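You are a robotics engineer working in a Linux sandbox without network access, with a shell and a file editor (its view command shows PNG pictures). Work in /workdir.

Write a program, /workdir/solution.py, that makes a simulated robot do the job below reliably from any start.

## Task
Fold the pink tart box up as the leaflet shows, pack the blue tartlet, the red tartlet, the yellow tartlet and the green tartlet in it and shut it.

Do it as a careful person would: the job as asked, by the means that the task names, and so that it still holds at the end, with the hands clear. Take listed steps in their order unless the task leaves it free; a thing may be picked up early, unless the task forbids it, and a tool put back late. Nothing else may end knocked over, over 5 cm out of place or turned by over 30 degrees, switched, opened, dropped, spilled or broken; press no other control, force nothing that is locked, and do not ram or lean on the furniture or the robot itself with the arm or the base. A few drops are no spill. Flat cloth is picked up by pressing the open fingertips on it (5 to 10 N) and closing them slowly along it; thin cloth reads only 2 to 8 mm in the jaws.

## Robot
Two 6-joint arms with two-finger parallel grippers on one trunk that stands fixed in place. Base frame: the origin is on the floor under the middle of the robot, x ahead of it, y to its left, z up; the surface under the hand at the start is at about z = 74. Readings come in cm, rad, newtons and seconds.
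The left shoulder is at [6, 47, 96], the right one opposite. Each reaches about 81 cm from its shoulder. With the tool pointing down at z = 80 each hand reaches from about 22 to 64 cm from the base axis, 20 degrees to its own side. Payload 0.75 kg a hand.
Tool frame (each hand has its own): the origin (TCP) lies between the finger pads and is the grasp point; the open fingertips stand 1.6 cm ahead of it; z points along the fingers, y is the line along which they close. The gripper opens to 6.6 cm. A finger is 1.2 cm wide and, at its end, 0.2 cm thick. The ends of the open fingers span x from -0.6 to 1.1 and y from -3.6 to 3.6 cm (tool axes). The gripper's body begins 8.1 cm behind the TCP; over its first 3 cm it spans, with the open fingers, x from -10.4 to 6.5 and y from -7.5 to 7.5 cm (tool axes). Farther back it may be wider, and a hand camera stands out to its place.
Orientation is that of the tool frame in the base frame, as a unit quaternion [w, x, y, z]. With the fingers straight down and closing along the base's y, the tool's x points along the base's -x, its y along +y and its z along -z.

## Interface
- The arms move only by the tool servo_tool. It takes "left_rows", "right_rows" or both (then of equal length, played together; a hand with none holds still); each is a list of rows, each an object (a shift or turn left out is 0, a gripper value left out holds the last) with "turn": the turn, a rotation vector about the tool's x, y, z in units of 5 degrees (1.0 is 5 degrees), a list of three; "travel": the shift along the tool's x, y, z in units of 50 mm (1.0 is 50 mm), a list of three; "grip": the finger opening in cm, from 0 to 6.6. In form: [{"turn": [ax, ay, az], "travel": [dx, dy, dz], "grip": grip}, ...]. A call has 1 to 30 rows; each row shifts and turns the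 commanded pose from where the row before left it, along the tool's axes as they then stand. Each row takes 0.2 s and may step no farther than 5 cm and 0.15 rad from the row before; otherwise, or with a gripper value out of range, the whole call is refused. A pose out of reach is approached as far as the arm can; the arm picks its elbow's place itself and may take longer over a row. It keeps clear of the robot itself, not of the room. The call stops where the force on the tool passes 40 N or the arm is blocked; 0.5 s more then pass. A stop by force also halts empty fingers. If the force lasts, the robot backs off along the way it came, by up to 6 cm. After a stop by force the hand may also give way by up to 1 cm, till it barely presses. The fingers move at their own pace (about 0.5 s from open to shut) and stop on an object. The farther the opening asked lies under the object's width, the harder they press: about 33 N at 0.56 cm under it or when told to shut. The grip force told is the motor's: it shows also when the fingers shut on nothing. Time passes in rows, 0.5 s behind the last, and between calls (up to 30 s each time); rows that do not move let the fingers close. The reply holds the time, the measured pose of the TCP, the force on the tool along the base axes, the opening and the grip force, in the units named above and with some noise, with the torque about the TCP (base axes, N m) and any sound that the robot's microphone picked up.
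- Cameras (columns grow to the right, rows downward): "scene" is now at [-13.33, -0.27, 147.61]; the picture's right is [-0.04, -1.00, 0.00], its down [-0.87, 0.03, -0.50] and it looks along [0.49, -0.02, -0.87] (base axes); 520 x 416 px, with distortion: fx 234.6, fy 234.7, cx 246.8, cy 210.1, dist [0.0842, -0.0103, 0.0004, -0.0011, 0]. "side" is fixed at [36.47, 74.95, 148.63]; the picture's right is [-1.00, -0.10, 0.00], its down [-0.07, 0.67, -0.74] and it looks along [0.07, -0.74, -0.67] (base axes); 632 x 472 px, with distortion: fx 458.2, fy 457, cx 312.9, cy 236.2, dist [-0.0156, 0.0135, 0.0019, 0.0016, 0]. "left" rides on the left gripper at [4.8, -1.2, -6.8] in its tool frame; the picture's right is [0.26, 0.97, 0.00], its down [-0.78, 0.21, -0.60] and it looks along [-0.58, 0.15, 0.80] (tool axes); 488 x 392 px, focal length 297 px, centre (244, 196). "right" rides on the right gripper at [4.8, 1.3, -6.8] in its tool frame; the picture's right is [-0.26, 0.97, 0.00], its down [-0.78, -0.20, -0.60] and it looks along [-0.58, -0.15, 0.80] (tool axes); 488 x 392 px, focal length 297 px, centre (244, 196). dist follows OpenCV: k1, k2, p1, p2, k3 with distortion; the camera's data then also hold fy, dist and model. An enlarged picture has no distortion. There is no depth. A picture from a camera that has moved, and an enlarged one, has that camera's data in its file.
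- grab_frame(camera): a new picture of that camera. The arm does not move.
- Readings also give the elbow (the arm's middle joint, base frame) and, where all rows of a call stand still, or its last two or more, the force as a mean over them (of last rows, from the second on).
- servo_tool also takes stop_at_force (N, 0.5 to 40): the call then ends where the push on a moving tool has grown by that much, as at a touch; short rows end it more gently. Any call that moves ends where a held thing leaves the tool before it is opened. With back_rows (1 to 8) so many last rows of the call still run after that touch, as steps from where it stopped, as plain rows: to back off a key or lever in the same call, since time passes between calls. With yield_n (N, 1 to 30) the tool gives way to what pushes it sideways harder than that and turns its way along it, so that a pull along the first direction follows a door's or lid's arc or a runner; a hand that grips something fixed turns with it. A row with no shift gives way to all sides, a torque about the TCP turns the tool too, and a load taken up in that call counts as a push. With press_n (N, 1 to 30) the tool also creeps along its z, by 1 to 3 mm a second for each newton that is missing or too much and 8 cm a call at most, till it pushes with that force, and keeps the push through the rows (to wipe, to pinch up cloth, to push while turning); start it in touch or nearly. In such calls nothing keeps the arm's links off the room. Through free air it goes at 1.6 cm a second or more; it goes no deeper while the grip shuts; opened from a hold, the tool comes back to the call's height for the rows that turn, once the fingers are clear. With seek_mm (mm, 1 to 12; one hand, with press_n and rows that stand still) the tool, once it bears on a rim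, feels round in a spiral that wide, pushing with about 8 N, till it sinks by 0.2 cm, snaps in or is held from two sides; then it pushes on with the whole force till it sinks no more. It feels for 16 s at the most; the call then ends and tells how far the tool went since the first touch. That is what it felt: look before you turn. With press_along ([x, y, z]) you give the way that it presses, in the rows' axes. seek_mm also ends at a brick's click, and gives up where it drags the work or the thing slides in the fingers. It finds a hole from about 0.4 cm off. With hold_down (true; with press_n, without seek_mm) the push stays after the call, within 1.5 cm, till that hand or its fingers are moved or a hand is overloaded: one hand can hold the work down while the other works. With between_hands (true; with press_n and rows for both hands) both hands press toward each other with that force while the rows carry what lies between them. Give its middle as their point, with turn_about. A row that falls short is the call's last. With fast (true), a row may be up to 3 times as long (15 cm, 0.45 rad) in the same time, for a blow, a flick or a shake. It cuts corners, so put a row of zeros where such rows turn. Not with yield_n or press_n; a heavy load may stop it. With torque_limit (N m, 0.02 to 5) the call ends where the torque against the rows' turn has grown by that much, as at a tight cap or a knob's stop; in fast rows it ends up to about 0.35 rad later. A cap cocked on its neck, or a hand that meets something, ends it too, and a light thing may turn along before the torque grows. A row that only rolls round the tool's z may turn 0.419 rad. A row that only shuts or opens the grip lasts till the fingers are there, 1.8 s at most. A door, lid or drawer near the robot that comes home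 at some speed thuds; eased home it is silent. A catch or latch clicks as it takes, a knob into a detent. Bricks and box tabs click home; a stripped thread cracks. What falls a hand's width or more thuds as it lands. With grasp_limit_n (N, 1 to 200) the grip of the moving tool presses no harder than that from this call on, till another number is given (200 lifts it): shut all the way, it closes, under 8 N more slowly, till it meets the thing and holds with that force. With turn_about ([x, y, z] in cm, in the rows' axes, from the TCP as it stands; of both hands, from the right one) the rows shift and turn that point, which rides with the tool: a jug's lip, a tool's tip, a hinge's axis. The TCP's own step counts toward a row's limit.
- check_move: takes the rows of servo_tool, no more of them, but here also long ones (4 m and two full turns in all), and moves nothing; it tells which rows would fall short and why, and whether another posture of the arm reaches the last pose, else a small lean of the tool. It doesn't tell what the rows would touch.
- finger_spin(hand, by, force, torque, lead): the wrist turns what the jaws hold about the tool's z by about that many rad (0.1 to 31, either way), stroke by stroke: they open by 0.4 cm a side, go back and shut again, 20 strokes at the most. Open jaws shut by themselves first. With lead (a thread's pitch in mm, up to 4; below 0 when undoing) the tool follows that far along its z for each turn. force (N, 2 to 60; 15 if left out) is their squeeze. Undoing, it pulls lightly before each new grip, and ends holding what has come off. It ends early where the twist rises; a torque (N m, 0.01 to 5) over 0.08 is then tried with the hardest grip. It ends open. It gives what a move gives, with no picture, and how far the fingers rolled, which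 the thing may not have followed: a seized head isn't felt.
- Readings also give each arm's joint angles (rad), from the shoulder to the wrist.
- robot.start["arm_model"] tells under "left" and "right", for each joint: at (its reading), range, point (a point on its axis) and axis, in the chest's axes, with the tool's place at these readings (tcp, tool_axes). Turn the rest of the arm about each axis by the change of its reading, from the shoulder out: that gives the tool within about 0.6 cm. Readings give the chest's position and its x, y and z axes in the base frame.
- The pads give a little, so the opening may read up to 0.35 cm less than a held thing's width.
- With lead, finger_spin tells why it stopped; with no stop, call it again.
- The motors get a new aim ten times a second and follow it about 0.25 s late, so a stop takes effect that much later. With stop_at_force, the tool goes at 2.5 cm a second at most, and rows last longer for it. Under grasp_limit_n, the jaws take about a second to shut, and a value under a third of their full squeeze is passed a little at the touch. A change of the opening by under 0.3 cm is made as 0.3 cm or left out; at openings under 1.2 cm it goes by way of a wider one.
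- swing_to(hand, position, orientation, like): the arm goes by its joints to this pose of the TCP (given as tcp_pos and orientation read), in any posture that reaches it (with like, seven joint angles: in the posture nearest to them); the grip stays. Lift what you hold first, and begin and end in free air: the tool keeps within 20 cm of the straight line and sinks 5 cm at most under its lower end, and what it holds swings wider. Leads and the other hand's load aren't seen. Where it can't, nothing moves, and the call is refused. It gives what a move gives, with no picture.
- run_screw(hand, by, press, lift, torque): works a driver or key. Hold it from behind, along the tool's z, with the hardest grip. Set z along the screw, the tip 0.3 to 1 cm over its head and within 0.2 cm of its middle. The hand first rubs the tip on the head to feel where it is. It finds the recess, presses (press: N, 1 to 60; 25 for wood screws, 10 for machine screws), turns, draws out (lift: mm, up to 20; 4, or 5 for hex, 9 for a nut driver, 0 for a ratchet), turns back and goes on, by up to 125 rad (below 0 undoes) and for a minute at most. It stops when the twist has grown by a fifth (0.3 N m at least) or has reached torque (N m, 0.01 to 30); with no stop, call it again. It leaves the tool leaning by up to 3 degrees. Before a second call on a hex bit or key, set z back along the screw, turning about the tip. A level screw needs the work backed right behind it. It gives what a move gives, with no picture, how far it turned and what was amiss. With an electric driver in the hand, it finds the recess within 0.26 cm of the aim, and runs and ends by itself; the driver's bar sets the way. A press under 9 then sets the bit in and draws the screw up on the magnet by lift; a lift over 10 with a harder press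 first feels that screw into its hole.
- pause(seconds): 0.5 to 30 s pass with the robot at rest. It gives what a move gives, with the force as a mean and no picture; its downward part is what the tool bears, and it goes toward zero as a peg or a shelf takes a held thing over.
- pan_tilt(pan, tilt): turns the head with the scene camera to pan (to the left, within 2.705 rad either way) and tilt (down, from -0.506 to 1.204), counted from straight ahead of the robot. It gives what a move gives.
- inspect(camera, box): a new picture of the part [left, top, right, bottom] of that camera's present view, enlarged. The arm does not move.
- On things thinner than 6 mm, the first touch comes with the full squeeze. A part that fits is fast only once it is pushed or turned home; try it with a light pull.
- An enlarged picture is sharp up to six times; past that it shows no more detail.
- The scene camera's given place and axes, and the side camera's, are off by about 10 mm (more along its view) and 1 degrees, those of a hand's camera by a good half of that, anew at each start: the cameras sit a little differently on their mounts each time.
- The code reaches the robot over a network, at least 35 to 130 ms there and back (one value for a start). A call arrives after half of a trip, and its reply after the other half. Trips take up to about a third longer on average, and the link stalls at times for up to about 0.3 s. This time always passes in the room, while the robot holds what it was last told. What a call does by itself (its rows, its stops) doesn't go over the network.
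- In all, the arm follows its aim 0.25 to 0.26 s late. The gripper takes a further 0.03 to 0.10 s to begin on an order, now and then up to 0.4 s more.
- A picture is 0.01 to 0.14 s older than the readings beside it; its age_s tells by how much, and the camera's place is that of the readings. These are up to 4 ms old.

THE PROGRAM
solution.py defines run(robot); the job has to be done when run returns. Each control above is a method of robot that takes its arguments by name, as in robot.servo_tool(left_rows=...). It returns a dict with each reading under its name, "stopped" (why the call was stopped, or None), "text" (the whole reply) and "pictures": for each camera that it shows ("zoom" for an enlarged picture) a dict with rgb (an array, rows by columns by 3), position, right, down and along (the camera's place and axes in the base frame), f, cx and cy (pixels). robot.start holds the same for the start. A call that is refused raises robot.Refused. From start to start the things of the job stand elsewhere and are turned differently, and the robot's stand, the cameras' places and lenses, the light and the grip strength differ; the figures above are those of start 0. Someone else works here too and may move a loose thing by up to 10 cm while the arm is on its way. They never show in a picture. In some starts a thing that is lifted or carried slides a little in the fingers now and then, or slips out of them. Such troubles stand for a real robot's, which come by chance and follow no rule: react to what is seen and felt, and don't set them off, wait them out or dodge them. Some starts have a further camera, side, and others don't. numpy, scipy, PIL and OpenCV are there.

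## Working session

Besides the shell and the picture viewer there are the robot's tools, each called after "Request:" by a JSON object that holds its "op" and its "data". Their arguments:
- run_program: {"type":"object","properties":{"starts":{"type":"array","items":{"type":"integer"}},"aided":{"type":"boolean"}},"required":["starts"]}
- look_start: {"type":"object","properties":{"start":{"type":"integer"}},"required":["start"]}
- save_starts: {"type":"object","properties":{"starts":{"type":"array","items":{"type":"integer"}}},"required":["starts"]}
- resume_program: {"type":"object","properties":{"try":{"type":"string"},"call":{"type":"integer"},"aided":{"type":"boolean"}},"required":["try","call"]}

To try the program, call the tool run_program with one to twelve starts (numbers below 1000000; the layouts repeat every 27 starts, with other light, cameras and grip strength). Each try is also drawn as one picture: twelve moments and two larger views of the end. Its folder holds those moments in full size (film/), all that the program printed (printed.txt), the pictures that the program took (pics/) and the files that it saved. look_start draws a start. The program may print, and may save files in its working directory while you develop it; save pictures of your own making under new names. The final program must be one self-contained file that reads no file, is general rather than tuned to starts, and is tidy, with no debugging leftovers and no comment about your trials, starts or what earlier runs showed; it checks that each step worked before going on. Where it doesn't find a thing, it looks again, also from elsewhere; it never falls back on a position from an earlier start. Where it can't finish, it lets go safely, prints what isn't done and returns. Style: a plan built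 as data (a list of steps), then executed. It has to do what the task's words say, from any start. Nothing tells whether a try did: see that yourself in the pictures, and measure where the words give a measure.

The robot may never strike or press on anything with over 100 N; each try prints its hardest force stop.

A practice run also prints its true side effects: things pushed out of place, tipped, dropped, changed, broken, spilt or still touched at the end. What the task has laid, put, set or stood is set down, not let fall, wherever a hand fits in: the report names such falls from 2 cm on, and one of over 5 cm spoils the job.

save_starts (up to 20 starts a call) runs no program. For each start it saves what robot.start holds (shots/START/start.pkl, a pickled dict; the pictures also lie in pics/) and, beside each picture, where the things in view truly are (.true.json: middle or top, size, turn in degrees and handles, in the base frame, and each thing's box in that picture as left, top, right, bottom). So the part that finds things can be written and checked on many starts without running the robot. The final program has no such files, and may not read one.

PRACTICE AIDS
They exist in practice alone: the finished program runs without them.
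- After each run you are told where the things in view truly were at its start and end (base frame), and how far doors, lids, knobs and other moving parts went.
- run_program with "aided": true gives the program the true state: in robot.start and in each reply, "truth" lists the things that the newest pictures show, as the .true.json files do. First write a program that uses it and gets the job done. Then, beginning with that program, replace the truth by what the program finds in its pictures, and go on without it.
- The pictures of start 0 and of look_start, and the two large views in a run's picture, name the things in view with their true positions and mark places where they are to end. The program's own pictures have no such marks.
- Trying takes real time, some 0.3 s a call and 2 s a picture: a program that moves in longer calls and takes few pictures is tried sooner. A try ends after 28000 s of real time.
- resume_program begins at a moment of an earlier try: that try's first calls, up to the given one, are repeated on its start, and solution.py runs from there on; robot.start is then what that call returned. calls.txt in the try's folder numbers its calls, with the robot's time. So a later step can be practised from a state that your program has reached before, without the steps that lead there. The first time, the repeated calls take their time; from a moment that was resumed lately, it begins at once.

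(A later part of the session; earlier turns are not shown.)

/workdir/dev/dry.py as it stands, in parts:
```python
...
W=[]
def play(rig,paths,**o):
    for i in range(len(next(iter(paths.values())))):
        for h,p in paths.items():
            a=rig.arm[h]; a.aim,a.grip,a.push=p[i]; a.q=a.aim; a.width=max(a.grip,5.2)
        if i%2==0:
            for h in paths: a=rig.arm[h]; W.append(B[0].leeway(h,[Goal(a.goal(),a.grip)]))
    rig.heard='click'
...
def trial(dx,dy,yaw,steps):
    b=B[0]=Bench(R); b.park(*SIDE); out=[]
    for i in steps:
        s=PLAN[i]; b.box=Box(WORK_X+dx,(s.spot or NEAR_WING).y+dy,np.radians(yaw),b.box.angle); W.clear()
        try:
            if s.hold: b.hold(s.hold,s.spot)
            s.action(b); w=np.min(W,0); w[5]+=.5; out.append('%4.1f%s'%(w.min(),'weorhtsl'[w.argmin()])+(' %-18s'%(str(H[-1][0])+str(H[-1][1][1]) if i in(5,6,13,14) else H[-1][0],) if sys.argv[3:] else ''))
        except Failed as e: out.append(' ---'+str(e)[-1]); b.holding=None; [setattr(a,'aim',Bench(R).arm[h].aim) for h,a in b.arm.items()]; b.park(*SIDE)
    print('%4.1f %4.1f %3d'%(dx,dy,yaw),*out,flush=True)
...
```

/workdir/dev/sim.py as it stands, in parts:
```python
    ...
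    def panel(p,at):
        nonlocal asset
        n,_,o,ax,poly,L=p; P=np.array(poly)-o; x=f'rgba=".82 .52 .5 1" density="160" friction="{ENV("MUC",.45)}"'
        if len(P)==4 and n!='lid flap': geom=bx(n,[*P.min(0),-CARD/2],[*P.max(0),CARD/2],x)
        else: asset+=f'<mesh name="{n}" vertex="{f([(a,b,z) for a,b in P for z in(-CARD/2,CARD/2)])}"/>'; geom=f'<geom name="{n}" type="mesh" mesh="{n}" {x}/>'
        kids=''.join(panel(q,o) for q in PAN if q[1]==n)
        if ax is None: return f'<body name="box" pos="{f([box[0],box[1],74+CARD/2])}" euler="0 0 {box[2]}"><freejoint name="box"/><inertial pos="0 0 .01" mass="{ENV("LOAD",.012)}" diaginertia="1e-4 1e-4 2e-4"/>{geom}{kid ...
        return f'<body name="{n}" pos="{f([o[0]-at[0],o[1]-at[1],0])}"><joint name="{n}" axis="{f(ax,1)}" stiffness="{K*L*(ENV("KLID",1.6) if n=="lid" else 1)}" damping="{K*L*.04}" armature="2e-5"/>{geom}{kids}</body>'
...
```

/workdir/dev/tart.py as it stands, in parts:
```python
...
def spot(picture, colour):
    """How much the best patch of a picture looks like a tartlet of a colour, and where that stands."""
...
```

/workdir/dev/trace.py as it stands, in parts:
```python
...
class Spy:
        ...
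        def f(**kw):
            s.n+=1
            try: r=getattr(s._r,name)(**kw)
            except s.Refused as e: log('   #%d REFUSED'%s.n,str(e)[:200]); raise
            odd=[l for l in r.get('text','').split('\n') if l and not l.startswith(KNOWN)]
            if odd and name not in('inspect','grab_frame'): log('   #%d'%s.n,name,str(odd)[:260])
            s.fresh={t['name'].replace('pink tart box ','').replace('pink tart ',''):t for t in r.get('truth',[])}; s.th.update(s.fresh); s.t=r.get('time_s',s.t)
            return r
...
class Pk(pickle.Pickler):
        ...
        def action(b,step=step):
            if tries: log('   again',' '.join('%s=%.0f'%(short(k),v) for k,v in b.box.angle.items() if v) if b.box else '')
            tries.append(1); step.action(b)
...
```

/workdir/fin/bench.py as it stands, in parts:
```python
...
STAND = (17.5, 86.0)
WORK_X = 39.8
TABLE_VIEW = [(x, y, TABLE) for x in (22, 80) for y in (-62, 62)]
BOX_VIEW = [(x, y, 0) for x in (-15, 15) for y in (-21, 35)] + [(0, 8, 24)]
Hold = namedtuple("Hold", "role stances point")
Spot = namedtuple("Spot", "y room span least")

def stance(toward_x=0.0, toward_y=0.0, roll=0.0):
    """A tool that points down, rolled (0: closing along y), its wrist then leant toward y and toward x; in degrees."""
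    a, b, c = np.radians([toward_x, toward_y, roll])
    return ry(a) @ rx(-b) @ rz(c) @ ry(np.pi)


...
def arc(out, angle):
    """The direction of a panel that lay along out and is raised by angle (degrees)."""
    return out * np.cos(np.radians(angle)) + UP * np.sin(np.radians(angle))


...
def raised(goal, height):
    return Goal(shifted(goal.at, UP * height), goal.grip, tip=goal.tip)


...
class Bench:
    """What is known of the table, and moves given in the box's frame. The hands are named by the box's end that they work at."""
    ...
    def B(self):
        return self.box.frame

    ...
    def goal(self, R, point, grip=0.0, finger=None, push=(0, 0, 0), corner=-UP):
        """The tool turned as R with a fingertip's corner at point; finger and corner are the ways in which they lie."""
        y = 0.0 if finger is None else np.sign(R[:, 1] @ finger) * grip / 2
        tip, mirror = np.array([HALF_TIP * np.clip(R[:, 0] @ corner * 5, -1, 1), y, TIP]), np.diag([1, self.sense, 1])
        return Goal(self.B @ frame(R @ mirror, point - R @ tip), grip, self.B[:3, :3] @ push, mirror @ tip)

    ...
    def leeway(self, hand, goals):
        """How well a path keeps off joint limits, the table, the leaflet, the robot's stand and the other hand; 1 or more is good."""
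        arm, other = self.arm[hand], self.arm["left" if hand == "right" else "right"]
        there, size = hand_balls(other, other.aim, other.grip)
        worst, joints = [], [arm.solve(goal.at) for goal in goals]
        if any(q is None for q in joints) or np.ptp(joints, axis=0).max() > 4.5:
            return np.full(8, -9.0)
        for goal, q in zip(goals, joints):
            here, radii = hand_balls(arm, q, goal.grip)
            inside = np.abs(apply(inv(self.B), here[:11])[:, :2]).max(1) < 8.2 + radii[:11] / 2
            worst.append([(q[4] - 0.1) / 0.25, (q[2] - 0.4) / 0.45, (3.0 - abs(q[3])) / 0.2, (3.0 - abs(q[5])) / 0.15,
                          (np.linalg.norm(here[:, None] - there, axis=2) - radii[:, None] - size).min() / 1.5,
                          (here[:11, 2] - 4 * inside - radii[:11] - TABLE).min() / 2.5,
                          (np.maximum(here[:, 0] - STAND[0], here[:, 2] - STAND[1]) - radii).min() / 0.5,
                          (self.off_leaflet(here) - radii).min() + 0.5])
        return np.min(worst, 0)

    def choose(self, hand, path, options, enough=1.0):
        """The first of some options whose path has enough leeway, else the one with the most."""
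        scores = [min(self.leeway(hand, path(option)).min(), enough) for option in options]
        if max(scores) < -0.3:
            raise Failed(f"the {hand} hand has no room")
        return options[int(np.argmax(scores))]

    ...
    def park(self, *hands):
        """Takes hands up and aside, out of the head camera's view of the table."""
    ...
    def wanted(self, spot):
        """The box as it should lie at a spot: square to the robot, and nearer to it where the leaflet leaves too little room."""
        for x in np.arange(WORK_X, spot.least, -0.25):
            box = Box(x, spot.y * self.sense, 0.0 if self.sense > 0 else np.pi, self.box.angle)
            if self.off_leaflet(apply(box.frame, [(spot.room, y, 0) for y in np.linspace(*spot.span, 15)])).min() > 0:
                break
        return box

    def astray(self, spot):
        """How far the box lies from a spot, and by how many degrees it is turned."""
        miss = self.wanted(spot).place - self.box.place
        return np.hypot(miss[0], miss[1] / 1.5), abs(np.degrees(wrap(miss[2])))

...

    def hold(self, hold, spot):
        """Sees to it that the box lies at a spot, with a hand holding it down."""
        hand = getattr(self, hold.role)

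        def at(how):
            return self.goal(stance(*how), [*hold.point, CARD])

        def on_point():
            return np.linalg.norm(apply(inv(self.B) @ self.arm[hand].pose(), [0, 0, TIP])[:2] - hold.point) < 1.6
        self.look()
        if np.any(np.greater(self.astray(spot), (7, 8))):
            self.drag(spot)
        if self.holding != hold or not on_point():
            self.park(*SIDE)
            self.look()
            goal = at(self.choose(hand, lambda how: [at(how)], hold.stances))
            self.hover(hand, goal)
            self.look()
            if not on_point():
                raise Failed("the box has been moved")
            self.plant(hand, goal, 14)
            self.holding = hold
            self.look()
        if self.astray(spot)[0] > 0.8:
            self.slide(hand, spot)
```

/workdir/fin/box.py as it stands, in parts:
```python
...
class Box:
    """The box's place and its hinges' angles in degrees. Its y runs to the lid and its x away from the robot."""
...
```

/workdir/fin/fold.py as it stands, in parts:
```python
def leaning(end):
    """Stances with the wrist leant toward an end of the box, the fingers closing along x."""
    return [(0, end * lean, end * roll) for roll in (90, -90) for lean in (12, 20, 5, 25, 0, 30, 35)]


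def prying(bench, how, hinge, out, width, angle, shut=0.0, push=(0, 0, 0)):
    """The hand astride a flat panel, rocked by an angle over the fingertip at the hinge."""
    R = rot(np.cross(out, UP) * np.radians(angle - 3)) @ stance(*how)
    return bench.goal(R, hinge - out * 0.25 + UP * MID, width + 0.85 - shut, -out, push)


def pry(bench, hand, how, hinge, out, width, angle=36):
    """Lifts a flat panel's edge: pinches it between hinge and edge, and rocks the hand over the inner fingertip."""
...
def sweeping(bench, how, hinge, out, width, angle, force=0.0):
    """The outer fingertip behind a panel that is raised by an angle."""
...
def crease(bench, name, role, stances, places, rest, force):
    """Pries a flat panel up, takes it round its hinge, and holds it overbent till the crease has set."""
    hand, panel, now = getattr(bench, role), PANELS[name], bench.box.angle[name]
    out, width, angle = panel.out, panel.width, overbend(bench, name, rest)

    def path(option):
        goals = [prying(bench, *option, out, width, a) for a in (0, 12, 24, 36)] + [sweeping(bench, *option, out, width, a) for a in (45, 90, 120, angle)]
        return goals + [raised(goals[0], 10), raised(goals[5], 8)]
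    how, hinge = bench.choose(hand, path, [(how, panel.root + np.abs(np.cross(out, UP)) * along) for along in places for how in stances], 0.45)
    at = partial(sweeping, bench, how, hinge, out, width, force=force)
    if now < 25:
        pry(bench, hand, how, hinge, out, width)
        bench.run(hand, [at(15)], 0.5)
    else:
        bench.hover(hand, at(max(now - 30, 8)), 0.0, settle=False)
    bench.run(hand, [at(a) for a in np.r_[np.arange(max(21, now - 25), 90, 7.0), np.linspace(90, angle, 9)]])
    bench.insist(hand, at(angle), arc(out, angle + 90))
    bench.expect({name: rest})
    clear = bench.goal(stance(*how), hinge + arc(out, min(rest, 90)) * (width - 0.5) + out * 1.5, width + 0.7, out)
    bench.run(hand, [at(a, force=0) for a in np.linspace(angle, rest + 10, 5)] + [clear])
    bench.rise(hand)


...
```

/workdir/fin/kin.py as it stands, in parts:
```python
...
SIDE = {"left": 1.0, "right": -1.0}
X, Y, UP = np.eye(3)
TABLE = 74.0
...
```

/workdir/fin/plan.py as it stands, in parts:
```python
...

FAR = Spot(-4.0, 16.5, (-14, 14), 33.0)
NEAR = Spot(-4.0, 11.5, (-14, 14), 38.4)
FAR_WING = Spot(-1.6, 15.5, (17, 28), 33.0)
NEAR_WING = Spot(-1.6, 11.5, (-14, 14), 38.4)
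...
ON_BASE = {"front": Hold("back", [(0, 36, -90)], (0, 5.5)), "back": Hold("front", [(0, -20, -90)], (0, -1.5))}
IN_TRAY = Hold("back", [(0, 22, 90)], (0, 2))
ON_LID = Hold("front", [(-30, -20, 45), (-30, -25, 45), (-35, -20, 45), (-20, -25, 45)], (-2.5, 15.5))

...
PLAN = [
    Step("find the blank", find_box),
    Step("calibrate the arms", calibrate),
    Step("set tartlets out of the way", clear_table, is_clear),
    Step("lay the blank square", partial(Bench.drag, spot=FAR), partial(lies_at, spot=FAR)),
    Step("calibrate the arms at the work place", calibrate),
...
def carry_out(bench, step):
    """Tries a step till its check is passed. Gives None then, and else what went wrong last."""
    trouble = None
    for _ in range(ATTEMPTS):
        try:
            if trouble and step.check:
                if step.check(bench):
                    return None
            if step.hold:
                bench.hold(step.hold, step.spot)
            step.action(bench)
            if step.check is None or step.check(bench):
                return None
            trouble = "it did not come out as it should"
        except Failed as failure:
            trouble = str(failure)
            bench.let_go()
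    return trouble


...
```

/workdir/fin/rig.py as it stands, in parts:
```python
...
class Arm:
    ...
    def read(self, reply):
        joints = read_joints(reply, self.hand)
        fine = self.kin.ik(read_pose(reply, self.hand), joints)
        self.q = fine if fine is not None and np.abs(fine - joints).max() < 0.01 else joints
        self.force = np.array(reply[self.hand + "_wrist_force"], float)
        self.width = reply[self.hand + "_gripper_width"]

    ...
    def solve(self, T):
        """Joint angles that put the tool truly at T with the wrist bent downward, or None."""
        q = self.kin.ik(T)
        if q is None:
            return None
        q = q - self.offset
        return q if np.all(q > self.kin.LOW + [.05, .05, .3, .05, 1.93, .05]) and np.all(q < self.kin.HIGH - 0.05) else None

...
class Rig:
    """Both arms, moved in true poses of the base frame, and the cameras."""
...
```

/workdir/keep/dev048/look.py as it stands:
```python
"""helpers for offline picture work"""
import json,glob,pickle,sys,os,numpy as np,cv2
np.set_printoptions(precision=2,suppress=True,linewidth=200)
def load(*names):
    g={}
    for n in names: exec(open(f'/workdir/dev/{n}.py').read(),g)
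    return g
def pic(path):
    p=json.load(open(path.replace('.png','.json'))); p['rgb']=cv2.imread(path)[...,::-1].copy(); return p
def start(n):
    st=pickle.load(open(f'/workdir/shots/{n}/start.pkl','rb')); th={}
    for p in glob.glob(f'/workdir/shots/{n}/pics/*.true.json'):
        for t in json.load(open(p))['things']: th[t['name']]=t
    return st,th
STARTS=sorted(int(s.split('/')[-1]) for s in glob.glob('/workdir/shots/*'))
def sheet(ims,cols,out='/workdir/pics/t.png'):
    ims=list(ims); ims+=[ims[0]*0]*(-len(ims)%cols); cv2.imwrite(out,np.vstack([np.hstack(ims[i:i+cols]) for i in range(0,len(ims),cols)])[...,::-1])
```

```bash
cd /workdir; cat > /tmp/t5.py <<'E'
import sys; sys.argv=sys.argv[:1]; sys.path.insert(0,'/workdir/dev')
from dry import *
import dry
b=B[0]=Bench(R); b.park(*SIDE); b.box=Box(39.8,-4,0.02); b.hold(ON_BASE['front'],FAR)
for how in leaning(-1):
    hinge=np.array([8.16,-3.5,.14]); goals=[prying(b,how,hinge,X,5.71,a) for a in(0,36)]+[sweeping(b,how,hinge,X,5.71,a) for a in(90,155)]; goals+=[raised(goals[0],10),raised(goals[2],8)]
    q=[b.arm['right'].solve(x.at) for x in goals]; print(how,b.leeway('right',goals).round(1),*[None if v is None else v[3:].round(1) for v in q])
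b.park(*SIDE); b.box=Box(39.8,-1.6,0.07); b.hold(ON_LID,NEAR_WING); print(H[-1])
import traceback
def play2(rig,paths,**o):
    W.clear(); play(rig,paths,**o)
    if W: print([f.name+str(f.lineno) for f in traceback.extract_stack()[-4:-2]],np.min(W,0).round(1),np.argmin(np.array(W)[:,4]),len(W))
Rig.play=play2; PLAN[14].action(b); print(H[-1])
E
python3 /tmp/t5.py
```

```text
(0, -12, -90) [ 1.2  0.5 11.6  0.8  1.9  0.3 24.1 95.3] [0.2 1.2 2.1] [-0.7  0.4  2.9] [0.2 1.  2.2] [0.2 0.8 2.2] [0.2 1.4 2.2] [0.2 1.2 2.2]
(0, -20, -90) [ 0.3  1.  12.2  1.8  2.5  0.2 25.2 95.3] [0.4 1.1 2. ] [-0.6  0.2  2.7] [0.4 0.9 2. ] [0.4 0.7 2. ] [0.3 1.2 2.1] [0.3 1.  2.1]
(0, -5, -90) [-9. -9. -9. -9. -9. -9. -9. -9.] None [-0.7  0.6  2.9] [0.1 1.1 2.3] [0.1 1.  2.3] None [0.1 1.3 2.3]
(0, -25, -90) [-9. -9. -9. -9. -9. -9. -9. -9.] [0.5 1.  1.9] None [0.5 0.8 1.9] [0.6 0.7 1.9] [0.4 1.2 2. ] [0.4 1.  2. ]
(0, 0, -90) [-9. -9. -9. -9. -9. -9. -9. -9.] None [-0.7  0.7  2.9] [-0.   1.2  2.3] [-0.   1.1  2.4] None [-0.   1.4  2.3]
(0, -30, -90) [-9. -9. -9. -9. -9. -9. -9. -9.] [0.6 0.9 1.8] None [0.6 0.7 1.8] [0.7 0.6 1.7] [0.5 1.1 1.9] [0.5 0.9 1.9]
(0, -35, -90) [ 0.4  1.6  5.1  7.9  4.  -0.1 24.5 95.3] [0.7 0.9 1.7] [2.  0.2 0.1] [0.8 0.7 1.6] [0.9 0.6 1.5] [0.7 1.  1.8] [0.7 0.9 1.8]
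(0, -12, 90) [ 1.2  0.5 11.6 13.4 -3.3  0.3 24.1 95.3] [ 0.2  1.2 -1. ] [-0.7  0.4 -0.3] [ 0.2  1.  -0.9] [ 0.2  0.8 -0.9] [ 0.2  1.4 -0.9] [ 0.2  1.2 -0.9]
(0, -20, 90) [ 0.3  1.  12.2 12.5 -1.9  0.2 25.2 95.3] [ 0.4  1.1 -1.1] [-0.6  0.2 -0.4] [ 0.4  0.9 -1.1] [ 0.4  0.7 -1.1] [ 0.3  1.2 -1.1] [ 0.3  1.  -1. ]
(0, -5, 90) [-9. -9. -9. -9. -9. -9. -9. -9.] None [-0.7  0.6 -0.2] [ 0.1  1.1 -0.8] [ 0.1  1.  -0.8] None [ 0.1  1.3 -0.8]
(0, -25, 90) [-9. -9. -9. -9. -9. -9. -9. -9.] [ 0.5  1.  -1.2] None [ 0.5  0.8 -1.2] [ 0.6  0.7 -1.3] [ 0.4  1.2 -1.1] [ 0.4  1.  -1.1]
(0, 0, 90) [-9. -9. -9. -9. -9. -9. -9. -9.] None [-0.7  0.7 -0.2] [ 0.   1.2 -0.8] [ 0.   1.1 -0.7] None [ 0.   1.4 -0.8]
(0, -30, 90) [-9. -9. -9. -9. -9. -9. -9. -9.] [ 0.6  0.9 -1.3] None [ 0.6  0.7 -1.4] [ 0.7  0.6 -1.5] [ 0.5  1.1 -1.2] [ 0.5  0.9 -1.2]
(0, -35, 90) [-9. -9. -9. -9. -9. -9. -9. -9.] [ 0.7  0.9 -1.5] None [ 0.8  0.7 -1.6] [ 0.9  0.6 -1.7] [ 0.7  1.  -1.3] [ 0.7  0.9 -1.4]
(-30, -20, 45)
['travel152', 'run132'] [ 1.5  4.2 11.6  7.9  2.1  6.3  6.5 95.3] 14 15
['hover172', 'run132'] [ 0.7  4.4  7.9  8.3  1.7  2.7  2.9 95.3] 1 4
['plant177', 'run132'] [ 0.7  4.5  7.3 13.8  2.1  2.3  2.9 95.3] 1 3
['pry23', 'run132'] [ 0.7  4.4  7.3 12.9  2.2  2.3  3.1 95.3] 0 6
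['pry25', 'run132'] [ 1.1  3.7  8.9  9.4  2.3  1.7  5.2 95.3] 4 8
['pry28', 'run132'] [ 3.6  3.6 10.9  9.3  2.7  1.6 16.2 95.3] 1 2
['pry29', 'run132'] [ 0.8  3.7  7.9  9.5  2.2  1.8  3.5 95.3] 4 5
['crease67', 'run132'] [ 0.9  4.4  8.1 12.9  2.3  2.3  4.4 95.3] 0 2
['crease70', 'run132'] [ 1.   3.9  8.8 10.4  0.5  2.4  7.1 95.3] 5 10
['crease74', 'run132'] [ 1.4  3.9 10.5 10.2  0.3  2.7 11.6 95.3] 3 4
['crease75', 'rise138'] [ 1.7  4.1 11.3  7.9 -0.1  5.1 11.6 95.3] 0 2
((0, 25, 90), array([-7.7 , 23.5 ,  0.14]))
```

```bash
cd /workdir; python3 - <<'E'
s=open('fin/bench.py').read()
s=s.replace("(here[:11, 2] - 4 * inside - radii[:11] - TABLE).min() / 2.5,","(here[:11, 2] - walls * inside - radii[:11] - TABLE).min() / 2.5,")
s=s.replace("        worst, joints = [], [arm.solve(goal.at) for goal in goals]\n","        worst, joints, walls = [], [arm.solve(goal.at) for goal in goals], 4 * (self.box.angle[\"near side\"] > 45)\n")
s=s.replace("box = Box(x, spot.y * self.sense, 0.0 if self.sense > 0 else np.pi, self.box.angle)",
 "box = Box(x, (spot.y - spot.skew * (WORK_X - x)) * self.sense, np.radians(90 - (90 - WORK_YAW) * self.sense), self.box.angle)")
s=s.replace('"y room span least"','"y skew room span least"').replace("WORK_X = 39.8\n","WORK_X, WORK_YAW = 39.8, 1.5\n")
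s=s.replace("def hold(self, hold, spot):","def hold(self, hold, spot, tolerance):").replace("if np.any(np.greater(self.astray(spot), (7, 8))):","if np.any(np.greater(self.astray(spot), (10, tolerance))):")
open('fin/bench.py','w').write(s)
s=open('fin/plan.py').read()
s=s.replace("FAR = Spot(-4.0, 16.5","FAR = Spot(-4.0, 0.8, 16.5").replace("NEAR = Spot(-4.0, 11.5","NEAR = Spot(-4.0, 0, 11.5").replace("WING = Spot(-1.6, 1","WING = Spot(-2.0, 0, 1")
s=s.replace("bench.hold(step.hold, step.spot)","bench.hold(step.hold, step.spot, 2.5 if trouble else 5.0)").replace("(-20, -25, 45)], (-2.5, 15.5))","(-20, -25, 45), (-25, -32, 45)], (-2.5, 15.5))")
open('fin/plan.py','w').write(s)
s=open('fin/fold.py').read()
a=s.index("    def path(option):"); b=s.index("    at = partial(sweeping")
s=s[:a]+'''    def clear(how, hinge):
        return bench.goal(stance(*how), hinge + arc(out, min(rest, 90)) * (width - 0.5) + out * 1.5, width + 0.7, out)

    def path(option):
        rock, *pose = option
        goals = [prying(bench, *pose, out, width, a) for a in np.linspace(0, rock, 4)] + [sweeping(bench, *pose, out, width, a) for a in (45, 90, 120, angle)]
        return goals + [clear(*pose), raised(clear(*pose), 3), raised(goals[0], 10)]
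    hinges = [panel.root + np.abs(np.cross(out, UP)) * along for along in places]
    rock, how, hinge = bench.choose(hand, path, [(rock, how, hinge) for rock in (36, 30) for hinge in hinges for how in stances], 0.3)
'''+s[b:]
s=s.replace("pry(bench, hand, how, hinge, out, width)","pry(bench, hand, how, hinge, out, width, rock)")
s=s.replace("    clear = bench.goal(stance(*how), hinge + arc(out, min(rest, 90)) * (width - 0.5) + out * 1.5, width + 0.7, out)\n","").replace("+ [clear])","+ [clear(how, hinge)])")
s=s.replace("(12, 20, 5, 25, 0, 30, 35)","(12, 20, 5, 25, 0, 30)")
open('fin/fold.py','w').write(s)
s=open('dev/dry.py').read()
s=s.replace("b.hold(s.hold,s.spot)","b.hold(s.hold,s.spot,99)").replace("str(H[-1][0])+str(H[-1][1][1]) if i in(5,6,13,14) else H[-1][0],","str(H[-1][:2]).replace(' ','')+str(H[-1][2][1]) if i in(5,6,13,14,15) else H[-1],")
open('dev/dry.py','w').write(s)
E
python3 dev/dry.py "[(0,0,a) for a in (-6,-4,-2,0,2,4,6,8)]" "[5,6,13,14,15]" v > /tmp/a.txt & python3 dev/dry.py "[(x,y,1.5) for x,y in ((-7,-5.6),(-5,-4),(-3,-2.4),(-1.5,0),(1.5,0),(0,-2),(0,2),(0,1))]" "[5,6,13,14,15]" v; wait; cat /tmp/a.txt
```

```text
                  5     6    13    14    15
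-7.0 -5.6   1  0.4w (36,(0,-30,-90))-3.5  ---m  0.4o (36,(0,30,90))23.5  ---m  0.4h (36,(10,0,0))29.16
-5.0 -4.0   1  0.2w (36,(0,-30,-90))-3.5  ---m  0.6w (36,(0,30,90))23.5  ---m  1.7w (36,(10,0,0))29.16
-3.0 -2.4   1  1.1w (30,(0,-12,-90))-3.5  ---m  0.2w (36,(0,25,90))23.5  ---m  1.6e (36,(10,0,0))29.16
-1.5  0.0   1  0.3r (36,(0,-12,-90))-3.5  1.0h (36,(0,-12,-90))-3.5  0.3w (36,(0,25,90))23.5  0.6h (36,(0,30,90))23.5  1.6h (36,(10,0,0))29.16
 1.5  0.0   1  0.4w (36,(0,-20,-90))-3.5  1.0h (36,(0,-12,-90))-3.5  0.3w (36,(0,25,90))23.5  0.8h (36,(0,25,90))23.5  1.8h (36,(10,0,0))29.16
 0.0 -2.0   1  0.7r (36,(0,-12,-90))-3.5  1.0h (36,(0,-12,-90))-3.5  0.2w (36,(0,25,90))23.5  0.6h (36,(0,30,90))23.5  1.4h (36,(10,0,0))29.16
 0.0  2.0   1  0.5w (36,(0,-20,-90))-3.5  1.0h (36,(0,-12,-90))-3.5  0.4w (36,(0,25,90))23.5  0.8h (36,(0,25,90))23.5  1.9h (36,(10,0,0))29.16
 0.0  1.0   1  0.4w (36,(0,-20,-90))-3.5  1.0h (36,(0,-12,-90))-3.5  0.4w (36,(0,25,90))23.5  0.8h (36,(0,25,90))23.5  1.9h (36,(10,0,0))29.16
                  5     6    13    14    15
 0.0  0.0  -6  1.0e (30,(0,-12,-90))-3.5  1.0h (36,(0,-12,-90))-3.5  0.5w (36,(0,5,90))23.5   0.8h (36,(0,25,90))23.5  1.4h (36,(10,0,0))29.16
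 0.0  0.0  -4  0.9e (30,(0,-12,-90))-3.5  1.0h (36,(0,-12,-90))-3.5  0.5w (36,(0,25,90))23.5  0.8h (36,(0,25,90))23.5  1.6h (36,(10,0,0))29.16
 0.0  0.0  -2  0.3r (36,(0,-12,-90))-2.0  1.0h (36,(0,-12,-90))-3.5  0.4w (36,(0,25,90))23.5  0.8h (36,(0,25,90))23.5  1.7h (36,(10,0,0))29.16
 0.0  0.0   0  0.5r (36,(0,-12,-90))-3.5  1.0h (36,(0,-12,-90))-3.5  0.4w (36,(0,25,90))23.5  0.8h (36,(0,25,90))23.5  1.8h (36,(10,0,0))29.16
 0.0  0.0   2  0.5e (36,(0,-12,-90))-3.5  1.0h (36,(0,-12,-90))-3.5  0.3w (36,(0,25,90))23.5  0.6h (36,(0,30,90))23.5  1.5h (36,(10,0,0))29.16
 0.0  0.0   4  0.3w (36,(0,-20,-90))-3.5  1.0h (36,(0,-12,-90))-3.5  0.2w (36,(0,25,90))23.5  0.6h (36,(0,30,90))23.5  1.6h (36,(10,0,0))29.16
 0.0  0.0   6  0.3w (36,(0,-20,-90))-3.5  1.0h (36,(0,-12,-90))-3.5  0.2w (36,(0,25,90))23.5  0.6h (36,(0,30,90))23.5  1.7h (36,(10,0,0))29.16
 0.0  0.0   8  0.3w (36,(0,-20,-90))-3.5  1.0h (36,(0,-12,-90))-3.5  0.6w (36,(0,30,90))23.5  ---m  1.3e (36,(10,0,0))29.16
```

```bash
cd /workdir && wc -l fin/*.py && cat dev/build.sh
```

```text
  287 fin/bench.py
   99 fin/box.py
   57 fin/calib.py
  199 fin/fold.py
    1 fin/head.py
  120 fin/kin.py
  110 fin/lid.py
  207 fin/pack.py
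  127 fin/plan.py
  206 fin/rig.py
   33 fin/see.py
   67 fin/tart.py
  102 fin/track.py
 1615 total
#!/bin/bash
# build.sh [STOP]: with a number, a traced build that ends after that step; without, the final file
cd /workdir; { for f in head kin box see track tart rig calib bench fold lid pack plan; do cat fin/$f.py; [ $f = plan ] || { echo; [ $f = head ] || echo; }; done; if [ -n "$1" ]; then echo "STOP=$1"; cat dev/trace.py; fi; } > solution.py
python3 -m py_compile solution.py
```

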